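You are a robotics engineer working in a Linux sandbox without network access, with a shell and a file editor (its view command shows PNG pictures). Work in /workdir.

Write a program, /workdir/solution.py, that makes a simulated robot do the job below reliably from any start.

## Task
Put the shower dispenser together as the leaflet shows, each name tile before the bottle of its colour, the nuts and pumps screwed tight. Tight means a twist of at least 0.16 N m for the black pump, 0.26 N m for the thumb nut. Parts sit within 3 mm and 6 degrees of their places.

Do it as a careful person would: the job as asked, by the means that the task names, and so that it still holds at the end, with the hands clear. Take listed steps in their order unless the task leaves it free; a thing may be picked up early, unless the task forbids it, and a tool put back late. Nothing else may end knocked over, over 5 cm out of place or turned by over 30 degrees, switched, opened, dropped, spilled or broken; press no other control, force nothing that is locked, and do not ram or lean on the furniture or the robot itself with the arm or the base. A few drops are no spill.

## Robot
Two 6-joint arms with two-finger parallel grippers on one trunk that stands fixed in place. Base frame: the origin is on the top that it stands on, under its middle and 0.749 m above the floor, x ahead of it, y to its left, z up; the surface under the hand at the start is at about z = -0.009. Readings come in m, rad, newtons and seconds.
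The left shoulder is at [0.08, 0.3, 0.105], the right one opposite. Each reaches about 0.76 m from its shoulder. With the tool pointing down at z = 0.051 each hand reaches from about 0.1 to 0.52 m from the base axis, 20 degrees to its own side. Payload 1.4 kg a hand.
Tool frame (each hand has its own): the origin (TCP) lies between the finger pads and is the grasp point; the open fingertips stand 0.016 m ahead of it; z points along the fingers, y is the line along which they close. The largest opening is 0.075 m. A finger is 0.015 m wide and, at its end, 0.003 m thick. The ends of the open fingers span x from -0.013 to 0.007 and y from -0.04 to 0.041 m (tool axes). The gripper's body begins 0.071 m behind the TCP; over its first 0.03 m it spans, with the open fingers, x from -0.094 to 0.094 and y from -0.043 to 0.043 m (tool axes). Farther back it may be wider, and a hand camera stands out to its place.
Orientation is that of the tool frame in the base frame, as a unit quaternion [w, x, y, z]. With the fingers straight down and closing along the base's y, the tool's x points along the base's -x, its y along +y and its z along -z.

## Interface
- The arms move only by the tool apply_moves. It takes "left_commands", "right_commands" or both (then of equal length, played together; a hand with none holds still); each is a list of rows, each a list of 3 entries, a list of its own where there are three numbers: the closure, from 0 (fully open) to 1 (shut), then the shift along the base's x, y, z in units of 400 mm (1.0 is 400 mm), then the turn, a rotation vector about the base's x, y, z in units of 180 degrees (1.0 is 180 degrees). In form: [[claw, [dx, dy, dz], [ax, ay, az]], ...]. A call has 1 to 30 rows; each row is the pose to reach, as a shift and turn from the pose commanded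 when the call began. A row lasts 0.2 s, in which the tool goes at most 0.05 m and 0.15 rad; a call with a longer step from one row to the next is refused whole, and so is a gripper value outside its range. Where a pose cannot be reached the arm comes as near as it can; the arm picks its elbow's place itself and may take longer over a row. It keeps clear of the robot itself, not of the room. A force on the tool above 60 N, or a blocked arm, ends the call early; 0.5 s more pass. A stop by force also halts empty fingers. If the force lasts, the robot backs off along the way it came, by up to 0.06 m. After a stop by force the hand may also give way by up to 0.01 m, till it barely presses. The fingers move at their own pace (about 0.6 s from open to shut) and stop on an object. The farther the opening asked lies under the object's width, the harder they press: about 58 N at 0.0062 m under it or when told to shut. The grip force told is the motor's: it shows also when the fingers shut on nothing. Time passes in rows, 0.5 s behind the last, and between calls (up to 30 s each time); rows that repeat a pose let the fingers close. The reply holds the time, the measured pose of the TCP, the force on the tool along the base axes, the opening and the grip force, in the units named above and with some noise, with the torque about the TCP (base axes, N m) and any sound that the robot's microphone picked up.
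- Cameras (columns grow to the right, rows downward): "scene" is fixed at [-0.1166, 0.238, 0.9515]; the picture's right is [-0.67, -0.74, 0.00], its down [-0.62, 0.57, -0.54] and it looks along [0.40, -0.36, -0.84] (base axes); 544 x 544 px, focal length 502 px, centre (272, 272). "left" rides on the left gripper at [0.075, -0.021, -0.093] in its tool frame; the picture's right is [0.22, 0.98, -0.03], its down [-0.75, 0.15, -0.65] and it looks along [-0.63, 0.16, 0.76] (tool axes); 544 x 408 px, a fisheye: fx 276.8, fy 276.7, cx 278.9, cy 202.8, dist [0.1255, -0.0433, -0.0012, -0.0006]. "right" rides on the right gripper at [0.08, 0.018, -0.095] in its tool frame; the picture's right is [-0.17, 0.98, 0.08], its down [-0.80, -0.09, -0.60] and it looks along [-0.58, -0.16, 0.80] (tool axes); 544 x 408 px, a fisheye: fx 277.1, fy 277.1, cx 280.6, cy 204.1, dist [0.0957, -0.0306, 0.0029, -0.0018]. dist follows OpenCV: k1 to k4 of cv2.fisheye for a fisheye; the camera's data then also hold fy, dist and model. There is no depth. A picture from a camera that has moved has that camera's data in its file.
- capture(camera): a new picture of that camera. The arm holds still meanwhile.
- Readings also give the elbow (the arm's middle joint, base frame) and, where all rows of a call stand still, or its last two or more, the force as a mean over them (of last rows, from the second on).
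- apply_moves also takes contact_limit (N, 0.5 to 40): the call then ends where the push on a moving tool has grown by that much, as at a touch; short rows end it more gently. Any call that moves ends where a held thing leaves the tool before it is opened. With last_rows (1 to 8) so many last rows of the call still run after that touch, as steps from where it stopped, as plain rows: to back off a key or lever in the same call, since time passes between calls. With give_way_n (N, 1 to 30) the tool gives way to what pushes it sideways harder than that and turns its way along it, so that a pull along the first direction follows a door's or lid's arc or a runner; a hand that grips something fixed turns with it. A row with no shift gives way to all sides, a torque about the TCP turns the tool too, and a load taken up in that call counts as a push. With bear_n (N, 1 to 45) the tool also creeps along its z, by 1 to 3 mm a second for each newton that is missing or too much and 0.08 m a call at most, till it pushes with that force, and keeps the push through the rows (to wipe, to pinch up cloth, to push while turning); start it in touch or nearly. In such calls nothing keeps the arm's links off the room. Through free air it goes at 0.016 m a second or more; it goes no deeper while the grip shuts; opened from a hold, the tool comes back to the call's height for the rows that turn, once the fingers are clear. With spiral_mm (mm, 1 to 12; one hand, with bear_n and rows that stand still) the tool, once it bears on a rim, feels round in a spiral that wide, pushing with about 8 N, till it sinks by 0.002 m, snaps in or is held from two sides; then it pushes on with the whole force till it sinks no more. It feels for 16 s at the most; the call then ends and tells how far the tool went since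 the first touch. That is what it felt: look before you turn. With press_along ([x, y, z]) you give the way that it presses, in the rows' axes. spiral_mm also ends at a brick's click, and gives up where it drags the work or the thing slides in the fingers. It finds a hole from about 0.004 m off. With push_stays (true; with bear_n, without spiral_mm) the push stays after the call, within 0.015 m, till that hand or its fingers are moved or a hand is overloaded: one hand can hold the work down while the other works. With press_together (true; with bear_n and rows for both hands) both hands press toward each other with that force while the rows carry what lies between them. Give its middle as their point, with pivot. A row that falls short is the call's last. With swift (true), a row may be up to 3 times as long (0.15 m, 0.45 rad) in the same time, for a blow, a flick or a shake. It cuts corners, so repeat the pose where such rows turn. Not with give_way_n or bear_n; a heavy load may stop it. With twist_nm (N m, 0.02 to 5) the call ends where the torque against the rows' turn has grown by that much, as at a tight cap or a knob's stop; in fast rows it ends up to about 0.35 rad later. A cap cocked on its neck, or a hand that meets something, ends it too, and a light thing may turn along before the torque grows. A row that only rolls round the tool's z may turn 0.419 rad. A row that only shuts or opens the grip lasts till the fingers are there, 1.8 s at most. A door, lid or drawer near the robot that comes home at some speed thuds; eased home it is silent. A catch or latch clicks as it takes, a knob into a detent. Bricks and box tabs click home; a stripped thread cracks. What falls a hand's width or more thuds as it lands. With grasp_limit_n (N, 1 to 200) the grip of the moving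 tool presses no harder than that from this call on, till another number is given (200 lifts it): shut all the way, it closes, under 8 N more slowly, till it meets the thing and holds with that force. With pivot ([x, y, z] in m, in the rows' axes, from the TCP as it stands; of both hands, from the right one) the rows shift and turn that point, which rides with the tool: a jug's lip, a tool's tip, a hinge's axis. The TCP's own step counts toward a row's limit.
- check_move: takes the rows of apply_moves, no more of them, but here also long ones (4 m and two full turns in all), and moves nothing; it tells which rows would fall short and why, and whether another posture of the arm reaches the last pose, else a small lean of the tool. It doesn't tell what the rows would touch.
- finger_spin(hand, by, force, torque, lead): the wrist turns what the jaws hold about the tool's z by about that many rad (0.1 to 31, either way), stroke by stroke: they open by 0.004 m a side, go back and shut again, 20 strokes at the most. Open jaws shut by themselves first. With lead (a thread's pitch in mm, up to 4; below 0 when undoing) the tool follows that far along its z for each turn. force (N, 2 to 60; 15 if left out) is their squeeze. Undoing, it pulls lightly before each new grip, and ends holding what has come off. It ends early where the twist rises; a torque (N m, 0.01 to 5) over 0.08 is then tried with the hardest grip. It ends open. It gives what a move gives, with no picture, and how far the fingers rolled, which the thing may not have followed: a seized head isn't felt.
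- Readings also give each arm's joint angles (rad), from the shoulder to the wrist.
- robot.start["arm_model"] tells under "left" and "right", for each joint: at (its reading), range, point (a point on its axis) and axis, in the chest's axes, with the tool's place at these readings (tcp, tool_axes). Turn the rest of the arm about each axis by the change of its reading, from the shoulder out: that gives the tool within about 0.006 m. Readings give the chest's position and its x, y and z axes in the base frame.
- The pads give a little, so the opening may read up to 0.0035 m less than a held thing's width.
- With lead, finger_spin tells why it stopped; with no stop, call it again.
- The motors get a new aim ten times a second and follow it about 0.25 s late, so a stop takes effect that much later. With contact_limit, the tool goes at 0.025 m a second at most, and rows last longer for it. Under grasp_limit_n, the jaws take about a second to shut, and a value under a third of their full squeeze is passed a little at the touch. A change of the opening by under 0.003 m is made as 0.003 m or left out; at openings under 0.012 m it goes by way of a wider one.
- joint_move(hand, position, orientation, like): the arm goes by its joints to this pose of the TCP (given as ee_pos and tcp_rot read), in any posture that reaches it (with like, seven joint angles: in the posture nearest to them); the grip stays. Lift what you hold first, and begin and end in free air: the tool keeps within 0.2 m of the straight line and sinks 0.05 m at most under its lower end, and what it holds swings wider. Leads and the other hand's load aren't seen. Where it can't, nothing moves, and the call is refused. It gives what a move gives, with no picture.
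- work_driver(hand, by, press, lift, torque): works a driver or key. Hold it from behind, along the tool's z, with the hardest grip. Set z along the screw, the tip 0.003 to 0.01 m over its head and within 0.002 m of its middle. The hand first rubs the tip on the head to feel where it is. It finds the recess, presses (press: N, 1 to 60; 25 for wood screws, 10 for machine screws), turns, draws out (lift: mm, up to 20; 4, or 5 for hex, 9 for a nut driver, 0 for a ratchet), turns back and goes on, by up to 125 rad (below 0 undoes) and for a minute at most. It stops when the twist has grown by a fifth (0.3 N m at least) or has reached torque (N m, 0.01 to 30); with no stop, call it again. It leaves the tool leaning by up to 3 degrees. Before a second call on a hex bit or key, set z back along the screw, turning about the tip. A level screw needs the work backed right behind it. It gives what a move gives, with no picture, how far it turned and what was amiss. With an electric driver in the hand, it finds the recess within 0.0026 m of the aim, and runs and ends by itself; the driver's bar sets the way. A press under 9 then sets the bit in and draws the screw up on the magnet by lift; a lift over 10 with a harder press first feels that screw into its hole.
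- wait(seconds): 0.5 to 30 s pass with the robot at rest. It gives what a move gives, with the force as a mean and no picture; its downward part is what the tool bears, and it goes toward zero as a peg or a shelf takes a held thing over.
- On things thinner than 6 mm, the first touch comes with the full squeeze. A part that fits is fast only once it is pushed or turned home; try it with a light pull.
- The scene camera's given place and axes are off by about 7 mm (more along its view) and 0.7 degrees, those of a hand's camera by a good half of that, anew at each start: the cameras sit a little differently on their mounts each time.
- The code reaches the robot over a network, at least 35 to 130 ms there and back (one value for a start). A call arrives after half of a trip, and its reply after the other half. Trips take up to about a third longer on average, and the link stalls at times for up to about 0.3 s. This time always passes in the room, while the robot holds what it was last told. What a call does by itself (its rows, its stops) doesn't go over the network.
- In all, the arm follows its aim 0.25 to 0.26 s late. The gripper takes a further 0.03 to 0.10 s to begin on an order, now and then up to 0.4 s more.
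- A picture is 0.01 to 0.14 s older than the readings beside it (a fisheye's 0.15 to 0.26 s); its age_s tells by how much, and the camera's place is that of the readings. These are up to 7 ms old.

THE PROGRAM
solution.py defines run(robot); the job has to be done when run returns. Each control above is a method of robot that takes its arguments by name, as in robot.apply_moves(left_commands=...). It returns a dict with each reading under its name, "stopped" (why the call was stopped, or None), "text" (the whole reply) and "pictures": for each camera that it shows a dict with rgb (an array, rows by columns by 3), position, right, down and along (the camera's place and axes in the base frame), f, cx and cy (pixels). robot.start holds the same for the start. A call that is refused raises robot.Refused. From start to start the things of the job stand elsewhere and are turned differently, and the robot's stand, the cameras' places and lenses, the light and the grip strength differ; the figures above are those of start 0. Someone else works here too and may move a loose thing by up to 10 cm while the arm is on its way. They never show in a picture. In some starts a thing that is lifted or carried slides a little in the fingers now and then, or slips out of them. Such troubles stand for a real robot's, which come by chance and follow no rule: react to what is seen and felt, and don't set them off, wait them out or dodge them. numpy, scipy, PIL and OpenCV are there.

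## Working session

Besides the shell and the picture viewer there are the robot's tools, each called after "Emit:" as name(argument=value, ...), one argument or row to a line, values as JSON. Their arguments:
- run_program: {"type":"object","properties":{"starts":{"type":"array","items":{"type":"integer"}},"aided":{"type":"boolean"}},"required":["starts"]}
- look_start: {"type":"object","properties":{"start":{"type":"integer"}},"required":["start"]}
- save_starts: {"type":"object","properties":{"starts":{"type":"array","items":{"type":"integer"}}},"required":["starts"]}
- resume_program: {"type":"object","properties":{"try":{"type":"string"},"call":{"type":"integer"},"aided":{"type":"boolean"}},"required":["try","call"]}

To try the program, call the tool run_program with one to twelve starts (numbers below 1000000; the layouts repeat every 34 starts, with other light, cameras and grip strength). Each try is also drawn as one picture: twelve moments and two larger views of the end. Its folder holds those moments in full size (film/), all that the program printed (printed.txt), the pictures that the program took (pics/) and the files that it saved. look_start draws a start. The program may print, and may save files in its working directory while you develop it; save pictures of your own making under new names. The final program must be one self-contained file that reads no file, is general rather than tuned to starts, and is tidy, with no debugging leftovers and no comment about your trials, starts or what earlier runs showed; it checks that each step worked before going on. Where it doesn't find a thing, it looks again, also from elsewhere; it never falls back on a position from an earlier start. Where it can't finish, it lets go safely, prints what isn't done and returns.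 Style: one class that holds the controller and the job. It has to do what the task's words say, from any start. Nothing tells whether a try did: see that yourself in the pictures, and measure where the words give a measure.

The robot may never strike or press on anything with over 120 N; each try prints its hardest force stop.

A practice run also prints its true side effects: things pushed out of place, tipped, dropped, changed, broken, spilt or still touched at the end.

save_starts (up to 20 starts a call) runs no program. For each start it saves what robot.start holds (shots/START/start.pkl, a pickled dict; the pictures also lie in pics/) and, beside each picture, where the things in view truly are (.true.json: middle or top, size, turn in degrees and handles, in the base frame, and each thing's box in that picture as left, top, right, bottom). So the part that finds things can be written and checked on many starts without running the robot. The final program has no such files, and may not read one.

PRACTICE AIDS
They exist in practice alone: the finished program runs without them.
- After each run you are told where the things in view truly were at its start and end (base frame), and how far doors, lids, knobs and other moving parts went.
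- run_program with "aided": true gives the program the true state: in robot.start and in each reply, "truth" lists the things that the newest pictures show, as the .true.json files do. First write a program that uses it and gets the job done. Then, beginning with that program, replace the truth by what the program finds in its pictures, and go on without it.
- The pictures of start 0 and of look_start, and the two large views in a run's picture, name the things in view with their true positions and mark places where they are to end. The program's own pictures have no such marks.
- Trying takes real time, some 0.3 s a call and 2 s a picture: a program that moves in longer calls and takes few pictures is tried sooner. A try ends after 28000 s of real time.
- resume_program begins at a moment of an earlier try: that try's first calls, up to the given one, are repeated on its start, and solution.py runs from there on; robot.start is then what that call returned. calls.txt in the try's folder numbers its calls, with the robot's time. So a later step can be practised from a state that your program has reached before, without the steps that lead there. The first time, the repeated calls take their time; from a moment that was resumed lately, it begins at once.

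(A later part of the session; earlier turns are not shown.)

```bash
cd /workdir && ls -la . src dev data && wc -l src/*.py
```

```text
.:
total 60
drwxr-xr-x 10 agent agent 4096 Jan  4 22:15 .
drwxr-xr-x 22 root  root  4096 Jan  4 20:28 ..
-rw-r--r--  1 agent agent  534 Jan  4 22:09 build.py
drwxr-xr-x  2 agent agent 4096 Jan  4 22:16 data
drwxr-xr-x  3 agent agent 4096 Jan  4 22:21 dev
-rw-r--r--  1 agent agent 1860 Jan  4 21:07 lay.py
drwxr-xr-x  2 agent agent 4096 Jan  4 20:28 pics
drwxr-xr-x 23 agent agent 4096 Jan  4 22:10 runs
drwxr-xr-x 41 agent agent 4096 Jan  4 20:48 shots
-rw-r--r--  1 agent agent  635 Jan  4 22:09 solution.py
drwxr-xr-x  2 agent agent 4096 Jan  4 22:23 src
drwxr-xr-x  3 agent agent 4096 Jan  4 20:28 start0
drwxr-xr-x  2 agent agent 4096 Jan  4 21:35 v

data:
total 330008
drwxr-xr-x  2 agent agent     4096 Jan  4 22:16 .
drwxr-xr-x 10 agent agent     4096 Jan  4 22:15 ..
-rw-r--r--  1 agent agent 33788188 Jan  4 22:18 34.pkl
-rw-r--r--  1 agent agent 33788011 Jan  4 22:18 35.pkl
-rw-r--r--  1 agent agent 33788169 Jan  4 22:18 36.pkl
-rw-r--r--  1 agent agent 33788169 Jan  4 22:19 37.pkl
-rw-r--r--  1 agent agent 33788169 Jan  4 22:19 38.pkl
-rw-r--r--  1 agent agent 33788169 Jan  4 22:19 39.pkl
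-rw-r--r--  1 agent agent 33788169 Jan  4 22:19 40.pkl
-rw-r--r--  1 agent agent 33788188 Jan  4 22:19 42.pkl
-rw-r--r--  1 agent agent 33788030 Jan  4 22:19 43.pkl
-rw-r--r--  1 agent agent 33788188 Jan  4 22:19 45.pkl

dev:
total 5368
drwxr-xr-x  3 agent agent    4096 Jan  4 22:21 .
drwxr-xr-x 10 agent agent    4096 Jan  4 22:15 ..
drwxr-xr-x  2 agent agent    4096 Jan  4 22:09 __pycache__
-rw-r--r--  1 agent agent    1441 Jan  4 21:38 a.txt
-rw-r--r--  1 agent agent    2197 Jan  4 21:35 ba1.py
-rw-r--r--  1 agent agent    3984 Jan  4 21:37 ba2.py
-rw-r--r--  1 agent agent    2850 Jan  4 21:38 ba3.py
-rw-r--r--  1 agent agent    1075 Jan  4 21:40 ba4.py
-rw-r--r--  1 agent agent    1102 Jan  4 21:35 cam.py
-rw-r--r--  1 agent agent    1069 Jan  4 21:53 core.py
-rw-r--r--  1 agent agent    2151 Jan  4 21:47 ex.py
-rw-r--r--  1 agent agent 5335574 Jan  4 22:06 fing.pkl
-rw-r--r--  1 agent agent    1993 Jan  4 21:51 g1.py
-rw-r--r--  1 agent agent     844 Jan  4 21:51 g2.py
-rw-r--r--  1 agent agent    2059 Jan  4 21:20 kin.py
-rw-r--r--  1 agent agent    1500 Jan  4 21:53 meas0.py
-rw-r--r--  1 agent agent    3454 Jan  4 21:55 meas1.py
-rw-r--r--  1 agent agent     679 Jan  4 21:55 meas2.py
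-rw-r--r--  1 agent agent     936 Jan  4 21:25 mont.py
-rw-r--r--  1 agent agent     773 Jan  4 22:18 prep.py
-rw-r--r--  1 agent agent   38267 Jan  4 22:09 sol.py
-rw-r--r--  1 agent agent    2109 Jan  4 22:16 t_ba5.py
-rw-r--r--  1 agent agent    1302 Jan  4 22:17 t_ba6.py
-rw-r--r--  1 agent agent    1063 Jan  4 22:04 t_cal.py
-rw-r--r--  1 agent agent    1504 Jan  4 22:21 t_det.py
-rw-r--r--  1 agent agent    1618 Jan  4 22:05 t_fing.py
-rw-r--r--  1 agent agent    1253 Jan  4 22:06 t_fing2.py
-rw-r--r--  1 agent agent     912 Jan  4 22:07 t_h.py
-rw-r--r--  1 agent agent     395 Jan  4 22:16 t_o.py
-rw-r--r--  1 agent agent    1918 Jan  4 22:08 t_surv.py
-rw-r--r--  1 agent agent    1994 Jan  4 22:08 t_surv2.py

src:
total 72
drwxr-xr-x  2 agent agent 4096 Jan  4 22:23 .
drwxr-xr-x 10 agent agent 4096 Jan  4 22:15 ..
-rw-r--r--  1 agent agent 2472 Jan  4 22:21 00_geometry.py
-rw-r--r--  1 agent agent 6426 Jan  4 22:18 10_arm.py
-rw-r--r--  1 agent agent 5103 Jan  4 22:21 20_shapes.py
-rw-r--r--  1 agent agent 3468 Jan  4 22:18 25_parts.py
-rw-r--r--  1 agent agent 8403 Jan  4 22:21 30_vision.py
-rw-r--r--  1 agent agent 6435 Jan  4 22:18 35_calibration.py
-rw-r--r--  1 agent agent 4803 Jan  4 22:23 40_finding.py
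-rw-r--r--  1 agent agent 3657 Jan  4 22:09 50_motion.py
-rw-r--r--  1 agent agent 2246 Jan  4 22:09 55_paths.py
-rw-r--r--  1 agent agent 1370 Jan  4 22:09 60_seeing.py
   85 src/00_geometry.py
  114 src/10_arm.py
   99 src/20_shapes.py
   59 src/25_parts.py
  147 src/30_vision.py
  118 src/35_calibration.py
   89 src/40_finding.py
   73 src/50_motion.py
   39 src/55_paths.py
   29 src/60_seeing.py
  852 total
```

```bash
cd /workdir && cat src/00_geometry.py src/10_arm.py src/20_shapes.py src/25_parts.py
```

```text
"""Assemble the shower dispenser with two soft arms and their hand cameras.

The arms first look over the table and calibrate their joints and cameras on its
pattern. Parts are found and followed by fitting their outlines to the pictures.
Each part is then taken, carried and fitted in the order of the leaflet: bottles,
locking bar, thumb nuts, pumps, name tiles.

Poses are 4 x 4 matrices in the base frame, with z counted from the table's top;
units are m, rad, N and s.
"""
import functools
import itertools
import math
from types import SimpleNamespace as Record

import cv2
import numpy as np
from scipy.spatial.transform import Rotation

X, Y, Z = np.eye(3)
DEG = np.pi / 180


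# ---------------------------------------------------------------- geometry

def length(v):
    return np.sqrt(np.sum(np.square(v), axis=-1))


def unit(v):
    return v / (length(v)[..., None] + 1e-12)


def dot(a, b):
    return np.sum(a * b, axis=-1)


def shift(x=0.0, y=0.0, z=0.0):
    """Translation; the arguments may be arrays."""
    offset = np.stack(np.broadcast_arrays(x, y, z), -1)
    pose = np.tile(np.eye(4), offset.shape[:-1] + (1, 1))
    pose[..., :3, 3] = offset
    return pose


def turn(axis, angle):
    """Rotation about the axis "x", "y" or "z"; the angle may be an array."""
    i, j = {"x": (1, 2), "y": (2, 0), "z": (0, 1)}[axis]
    pose = np.tile(np.eye(4), np.shape(angle) + (1, 1))
    pose[..., i, i] = pose[..., j, j] = np.cos(angle)
    pose[..., j, i] = np.sin(angle)
    pose[..., i, j] = -np.sin(angle)
    return pose


def invert(pose):
    return np.linalg.inv(pose)


def apply(pose, points):
    """Points (n x 3) carried by one pose or by a stack of poses."""
    return points @ pose[..., :3, :3].swapaxes(-1, -2) + pose[..., None, :3, 3]


def nudge(pose, step):
    """The pose shifted by step[:3] and turned about its origin by step[3:]."""
    result = pose.copy()
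    result[:3, 3] += step[:3]
    result[:3, :3] = Rotation.from_rotvec(step[3:]).as_matrix() @ pose[:3, :3]
    return result


def gap(start, end):
    """The step for nudge that leads from one pose to another."""
    spin = Rotation.from_matrix(end[:3, :3] @ start[:3, :3].T).as_rotvec()
    return np.r_[end[:3, 3] - start[:3, 3], spin]


def yaw_of(pose):
    return np.arctan2(pose[1, 0], pose[0, 0])


def grid(*axes):
    """Every combination of the given values, one flat array for each axis."""
    return [a.ravel() for a in np.meshgrid(*axes, indexing="ij")]
# ---------------------------------------------------------------- the arms
# Joint angles q: swing, shoulder, elbow, wrist pitch, wrist yaw, roll.
# side is 1 for the left arm and -1 for the right one.

UPPER_ARM, FOREARM, WRIST, ELBOW_BEND = 0.264, 0.2522, 0.074, 0.2402
TCP_FROM_WRIST = np.array([0.044, 0.0, 0.1663])
JOINT_LOW = np.array([-2.58, -1.53, 0.3, -1.535, -1.5, -2.055])
JOINT_HIGH = np.array([2.58, 2.05, 3.05, 1.535, 1.5, 2.055])
FULL_OPENING = 0.075
# How far a joint's command must lead it to overcome its friction.
DEAD_BAND = np.array([0.55, 1.2, 1.25, 1.4, 1.0, 0.95]) * DEG
# Expected value and spread of what is calibrated: six joint offsets, four flexes under weight and
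# three plays; the camera's shift and turn on its mount; the shift and turn of the arm's base.
JOINT_TRIMS, CAMERA_TRIMS, BASE_TRIMS = np.s_[:13], np.s_[13:19], np.s_[19:]
TRIM_MEAN = np.r_[np.zeros(6), np.array([0.035, 0.03, 0.19, 0.18, 0.09, 0.05, 0.18]) * DEG,
                  np.zeros(6), 0, 0, 0.005, 0, -DEG, 0]
TRIM_SPREAD = np.r_[np.array([0.4, 0.5, 1, 1.7, 1.5, 2.5, 0.015, 0.02, 0.05, 0.07, 0.04, 0.06, 0.1]) * DEG,
                    0.005, 0.003, 0.005, np.full(3, 0.25 * DEG), 0.01, 0.004, 0.006, np.array([0.2, 0.4, 0.1]) * DEG]


def linkage(base, q):
    """A point on each joint's axis, these axes, and the tool's pose."""
    swing, shoulder, elbow, pitch, yaw, roll = np.moveaxis(np.asarray(q, float), -1, 0)
    plane = base @ turn("z", swing)
    out, across, up, origin = np.moveaxis(plane[..., :3, :], -1, 0)
    points = [origin, origin + 0.02 * out]
    for size, angle in ((UPPER_ARM, shoulder), (FOREARM, shoulder + elbow - ELBOW_BEND),
                        (WRIST, shoulder + elbow + pitch)):
        points.append(points[-1] + size * (np.sin(angle)[..., None] * out + np.cos(angle)[..., None] * up))
    wrist = plane @ turn("y", shoulder + elbow + pitch)
    tool = wrist @ turn("x", yaw) @ turn("z", roll)
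    tool[..., :3, 3] = points[-1] + tool[..., :3, :3] @ TCP_FROM_WRIST
    axes = [up, across, across, across, wrist[..., :3, 0], tool[..., :3, 2]]
    return np.stack(points + points[-1:], -2), np.stack(axes, -2), tool


def tool_pose(base, q):
    return linkage(base, q)[2]


def joint_angles(base, tool):
    """Inverse kinematics, elbow up; NaN where the pose is too far away."""
    tool = invert(base) @ tool
    wrist = tool[..., :3, 3] - tool[..., :3, :3] @ TCP_FROM_WRIST
    swing = np.arctan2(wrist[..., 1], wrist[..., 0])
    local = turn("z", -swing) @ tool
    slope = np.arctan2(local[..., 0, 2], local[..., 2, 2]) % (2 * np.pi)
    out = length(wrist[..., :2]) - 0.02 - WRIST * np.sin(slope)
    up = wrist[..., 2] - WRIST * np.cos(slope)
    cosine = (out ** 2 + up ** 2 - UPPER_ARM ** 2 - FOREARM ** 2) / (2 * UPPER_ARM * FOREARM)
    bend = np.arccos(np.where(np.abs(cosine) <= 1, cosine, np.nan))
    shoulder = np.arctan2(out, up) - np.arctan2(FOREARM * np.sin(bend), UPPER_ARM + FOREARM * cosine)
    return np.stack([swing, shoulder, bend + ELBOW_BEND, slope - shoulder - bend - ELBOW_BEND,
                     -np.arcsin(np.clip(local[..., 1, 2], -1, 1)),
                     np.arctan2(local[..., 1, 0], local[..., 1, 1])], -1)


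def jacobian(base, q, point):
    """Shift (rows 0-2) and turn (rows 3-5) of a point of the hand for each joint."""
    points, axes, _ = linkage(base, q)
    return np.r_[np.cross(axes, point - points).T, axes.T]


def error_terms(q, heading):
    """Matrix from the joint trims to the true joint angles less the readings."""
    points, axes, tool = linkage(shift(), q)
    masses = np.array([1.47, 0.98, 0.47, 0.4, 0.7])
    centres = np.array([points[1:3].mean(0), points[2:4].mean(0), points[4], points[4] + 0.036 * tool[:3, 2],
                        points[4] + tool[:3, :3] @ [0.005, 0, 0.07]])
    levers = dot(np.cross(axes, Z), centres[:, None] - points)
    load = 9.81 * masses @ np.tril(levers, 1)
    play = np.diag([-heading, 0, 0, np.tanh(load[3] / 0.1), np.tanh(load[4] / 0.1), 0])
    return np.c_[np.eye(6), np.diag(load)[:, 1:5], play[:, [0, 3, 4]]]


def finger_balls(opening):
    """Balls (x, y, z, radius) that fill the two fingers, in the tool frame."""
    rows = ((0.014, 0.002, (-0.008, -0.002, 0.004)), (0.007, 0.0025, (-0.013, -0.005, 0.003)),
            (-0.002, 0.0035, (-0.02, -0.009, 0.002)), (-0.012, 0.0045, (-0.028, -0.014, 0.001)),
            (-0.024, 0.007, (-0.037, -0.019, -0.001)), (-0.038, 0.01, (-0.048, -0.026, -0.003)),
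            (-0.056, 0.014, (-0.07, -0.05, -0.028, -0.006)), (-0.068, 0.009, (-0.092,)))
    return np.array([(x, sign * (opening / 2 + radius), z, radius)
                     for sign in (1, -1) for z, radius, places in rows for x in places])


def hand_balls(side, opening):
    """Balls that fill the fingers, the gripper's body and its camera."""
    plate = [(x, y, -0.084, 0.014) for x in (-0.083, -0.058, -0.033, -0.008) for y in (-0.03, 0, 0.03)]
    motor = [(-0.044, 0, z, 0.033) for z in (-0.11, -0.14, -0.175)]
    stalk = [(x, -0.2 * x * side, -0.122, 0.012) for x in (0, 0.025, 0.05)]
    return np.r_[finger_balls(opening), plate, motor, stalk, [(0.087, -0.017 * side, -0.108, 0.024)]]


def link_balls(points, axes):
    """Balls that fill the arm from the shoulder to the wrist, in the base frame."""
    shoulder, elbow, knuckle, wrist = (points[..., i, :] for i in range(1, 5))
    crown = elbow + 0.06 * unit(np.cross(knuckle - elbow, axes[..., 1, :]))
    centres = ([shoulder + k * (elbow - shoulder) for k in (0.3, 0.53, 0.76, 1)]
               + [crown + k * (knuckle - crown) for k in (0.15, 0.36, 0.57, 0.78, 1)]
               + [wrist + 0.07 * unit(np.cross(wrist - knuckle, axes[..., 1, :]))])
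    centres = np.stack(centres, -2)
    radii = np.array([0.042, 0.042, 0.042, 0.055, 0.055, 0.04, 0.04, 0.04, 0.045, 0.042])
    return np.concatenate([centres, np.broadcast_to(radii[:, None], centres.shape[:-1] + (1,))], -1)


def subdivide(path, step):
    """The joint path, less its start, in steps of at most step (m) and 3 * step (rad) of the tool."""
    steps = []
    for start, end in zip(path, path[1:]):
        poses = tool_pose(shift(), np.linspace(start, end, 9))
        change = np.diff(poses, axis=0)
        fastest = max(length(change[:, :3, 3]).max(), length(length(change[:, :3, :3])).max() / 18 ** 0.5)
        steps.extend(np.linspace(start, end, int(8.2 * fastest / step) + 2)[1:])
    return np.array(steps)
# ---------------------------------------------------------------- shapes
# A piece is a pair (solids, edges).
# A solid is a row: centre, half sizes, 1 for a cylinder along z or 0 for a box.
# An edge sample is a row: point, tangent (anticlockwise round its face), normal of
# its face, normal of the face beyond, rounding radius, and the colour weights by
# which the inside stands out from the outside (zero if that isn't known).

ANY, DARK, LIGHT, YELLOW = (0, 0, 0), (-0.58, -0.58, -0.58), (0.58, 0.58, 0.58), (0.7, 0.35, -1.05)


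def edge_rows(points, tangent, face, beyond, rounding, contrast):
    columns = [np.broadcast_to(c, points.shape) for c in (points, tangent, face, beyond)]
    return np.c_[np.hstack(columns), np.full(len(points), rounding), np.broadcast_to(contrast, points.shape)]


def line(start, end, face, beyond, step, rounding=0.0, contrast=ANY):
    start, end = np.asarray(start, float), np.asarray(end, float)
    count = max(1, round(length(end - start) / step))
    points = start + (np.arange(count)[:, None] + 0.5) / count * (end - start)
    return edge_rows(points, unit(end - start), face, beyond, rounding, contrast)


def rim(centre, radius, facing=1, contrast=DARK, flat=True, count=16):
    """A circle that faces up or down: a hole in a face (flat) or a cylinder's end."""
    radial = turn("z", np.arange(count) * 2 * np.pi / count)[:, :3, 0]
    points, face, tangent = centre + radius * radial, facing * Z, np.cross(facing * Z, radial)
    edges = edge_rows(points, tangent, face, face if flat else radial, 0, contrast)
    if not flat:
        edges = np.r_[edges, edge_rows(points, -tangent, radial, face, 0, contrast)]
    return np.zeros((0, 7)), edges


def recess(centre, size_x, size_y, step, contrast=DARK):
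    """The rim of a rectangular recess in a face that looks up."""
    corners = centre + np.array([(1, 1, 0), (-1, 1, 0), (-1, -1, 0), (1, -1, 0)]) * [size_x / 2, size_y / 2, 0]
    return np.zeros((0, 7)), np.vstack([line(corners[i - 1], corners[i], Z, Z, step, 0, contrast) for i in range(4)])


def box(centre, size, step, rounding=0.0, contrast=ANY):
    half = np.array(size) / 2
    edges = []
    for face, beyond in itertools.permutations([X, Y, Z, -X, -Y, -Z], 2):
        along = np.cross(face, beyond) * (half - rounding)
        if along.any():
            middle = centre + (face + beyond) * (half - rounding)
            edges.append(line(middle - along, middle + along, face, beyond, step, rounding, contrast))
    return np.array([[*centre, *half, 0]]), np.vstack(edges)


def cylinder(x, y, bottom, top, radius, step, contrast=ANY, ends=(1, -1), count=16):
    low, high = np.array([x, y, bottom]), np.array([x, y, top])
    edges = [line(a, b, 0 * Z, 0 * Z, step, radius, contrast) for a, b in ((low, high), (high, low))]
    edges += [rim(high if end > 0 else low, radius, end, contrast, False, count)[1] for end in ends]
    return np.array([[*(low + high) / 2, radius, radius, (top - bottom) / 2, 1]]), np.vstack(edges)


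def make_shape(pieces, scale=1.0):
    solids, edges = (np.vstack(rows) for rows in zip(*pieces))
    solids[:, :6] *= scale
    edges[:, [0, 1, 2, 12]] *= scale
    low, high = (solids[:, :3] - solids[:, 3:6]).min(0), (solids[:, :3] + solids[:, 3:6]).max(0)
    return Record(solids=solids, edges=edges, low=low, high=high, centre=(low + high) / 2,
                  radius=length(high - low) / 2)


def centre_of(thing):
    return thing.pose[:3, :3] @ thing.shape.centre + thing.pose[:3, 3]


def corners_of(thing):
    """The eight corners of each of the thing's solids."""
    signs = np.array(grid(*[(-1, 1)] * 3)).T
    return apply(thing.pose, thing.shape.solids[:, None, :3] + signs * thing.shape.solids[:, None, 3:6])


def distance_to(shape, points):
    """Signed distance of points (in the shape's frame) from the shape."""
    nearest = np.full(len(points), np.inf)
    for solid in shape.solids:
        outside = np.abs(points - solid[:3]) - solid[3:6]
        if solid[6]:
            outside = np.c_[length(points[:, :2] - solid[:2]) - solid[3], outside[:, 2]]
        nearest = np.minimum(nearest, length(np.maximum(outside, 0)) + np.minimum(outside.max(1), 0))
    return nearest


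def hidden_by(shape, pose, eye, points, margin):
    """Which points the shape, grown by the margin, hides from the eye."""
    origin = (eye - pose[:3, 3]) @ pose[:3, :3] - shape.solids[:, :3]
    ray = ((points - eye) @ pose[:3, :3] + 1e-9)[:, None]
    half = np.maximum(shape.solids[:, 3:6] + margin, 1e-4)
    middle, spread = -origin / ray, np.abs(half / ray)
    enter, leave = (middle - spread).max(-1), (middle + spread).min(-1)
    square = dot(ray[..., :2], ray[..., :2])
    middle = -dot(ray[..., :2], origin[:, :2]) / square
    spread = middle ** 2 - (dot(origin[:, :2], origin[:, :2]) - half[:, 0] ** 2) / square
    spread = np.where(shape.solids[:, 6] > 0, np.sqrt(np.maximum(spread, 0)), np.inf)
    enter, leave = np.maximum(enter, middle - spread), np.minimum(leave, middle + spread)
    return ((enter < leave) & (leave > 0) & ((leave if margin > 0 else enter) < 1)).any(1)
# ---------------------------------------------------------------- the dispenser
# Nominal sizes; one common scale is measured on the stand. The stand's x runs from
# left to right, its y from the name tiles to the bottles. A part's origin is the
# middle of its underside (for a pump, of its collar's).

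PITCH, ROW_Y, SLOT_Y, POST_X = 0.075, 0.016, -0.04, 0.13
FLOOR_Z, PLATE_Z, POST_Z, STUD_Z = 0.008, 0.028, 0.114, 0.13
BODY_Z, NECK_Z, BAR_Z, NUT_Z, COLLAR_Z, TUBE_Z, TILE_Z = 0.105, 0.132, 0.006, 0.015, 0.019, -0.085, 0.034
LEAFLET_SIZE, LEAFLET_SLOPE = (0.42, 0.315), 55 * DEG
PLACES = (-PITCH, 0, PITCH)


def pieces_of(kind):
    if kind == "stand":
        pieces = [box((0, 0, PLATE_Z / 2), (0.3, 0.11, PLATE_Z), 0.009)]
        for x in PLACES:
            pieces += [recess((x, ROW_Y, PLATE_Z), 0.0497, 0.0497, 0.0085),
                       recess((x, SLOT_Y, PLATE_Z), 0.0475, 0.0074, 0.008)]
        for x in (-POST_X, POST_X):
            pieces += [cylinder(x, ROW_Y, PLATE_Z, POST_Z, 0.007, 0.01, ends=()),
                       cylinder(x, ROW_Y, POST_Z, STUD_Z, 0.003, 0.005, ends=())]
        return pieces
    if kind == "bottle":
        return [box((0, 0, BODY_Z / 2), (0.0475, 0.0475, BODY_Z), 0.0062, 0.0035),
                cylinder(0, 0, BODY_Z, NECK_Z, 0.0108, 0.0052, ends=()), rim(NECK_Z * Z, 0.0075)]
    if kind == "bar":
        return ([box((0, 0, BAR_Z / 2), (0.29, 0.038, BAR_Z), 0.009)]
                + [rim((x, 0, BAR_Z), 0.0123, contrast=ANY) for x in PLACES]
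                + [rim((x, 0, BAR_Z), 0.0036, count=8) for x in (-POST_X, POST_X)])
    if kind == "nut":
        return [cylinder(0, 0, 0, NUT_Z, 0.013, 0.005, YELLOW, count=24), rim(NUT_Z * Z, 0.003, count=8)]
    if kind == "pump":
        return [cylinder(0, 0, 0, COLLAR_Z, 0.0155, 0.004, DARK), cylinder(0, 0, 0.033, 0.046, 0.01, 0.004, DARK),
                cylinder(0, 0, COLLAR_Z, 0.033, 0.0045, 0.014, ends=()),
                cylinder(0, 0, TUBE_Z, 0, 0.0022, 0.005, LIGHT, (-1,), 6),
                box((0.019, 0, 0.04), (0.022, 0.007, 0.007), 0.005, 0.002, DARK)]
    if kind == "tile":
        return [box((0, 0, TILE_Z / 2), (0.046, 0.006, TILE_Z), 0.003)]
    if kind == "tile holder":
        return [box((0, 0, 0.008), (0.22, 0.05, 0.016), 0.008, contrast=YELLOW)]
    if kind == "pump holder":
        return [box(centre, size, 0.01, contrast=YELLOW) for centre, size in (
            ((0, 0, 0.004), (0.21, 0.08, 0.008)), ((0, 0, 0.095), (0.21, 0.05, 0.01)),
            ((-0.1, 0, 0.05), (0.01, 0.05, 0.1)), ((0.1, 0, 0.05), (0.01, 0.05, 0.1)))]
    behind = box((0, LEAFLET_SIZE[1] / 2, -0.05), LEAFLET_SIZE + (0.1,), 1)[0]
    return [(behind, recess((0, LEAFLET_SIZE[1] / 2, 0), *LEAFLET_SIZE, 0.01, LIGHT)[1])]


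def make_thing(kind, pose, scale=1.0, colour=None, pieces=None):
    return Record(kind=kind, colour=colour, pose=pose, shape=make_shape(pieces or pieces_of(kind), scale), seat=None)


def robot_fixtures(arms):
    """The scene camera's pole and the arms' feet."""
    ends = [cylinder(0, 0, 0, 0.065, 0.058, 1), cylinder(0, 0, 0, 0.12, 0.044, 1), cylinder(-0.155, 0, 0.52, 1, 0.07, 1)]
    foot = [box((0, 0, -0.1), (0.08, 0.204, 0.03), 1), cylinder(0, 0, -0.1, 0.03, 0.05, 1)]
    return [make_thing("robot", shift(), pieces=ends),
            make_thing("robot", shift(z=0.105) @ turn("y", -0.346), pieces=[cylinder(0, 0, 0, 0.46, 0.027, 1)]),
            *(make_thing("robot", arm.base, pieces=foot) for arm in arms)]
```

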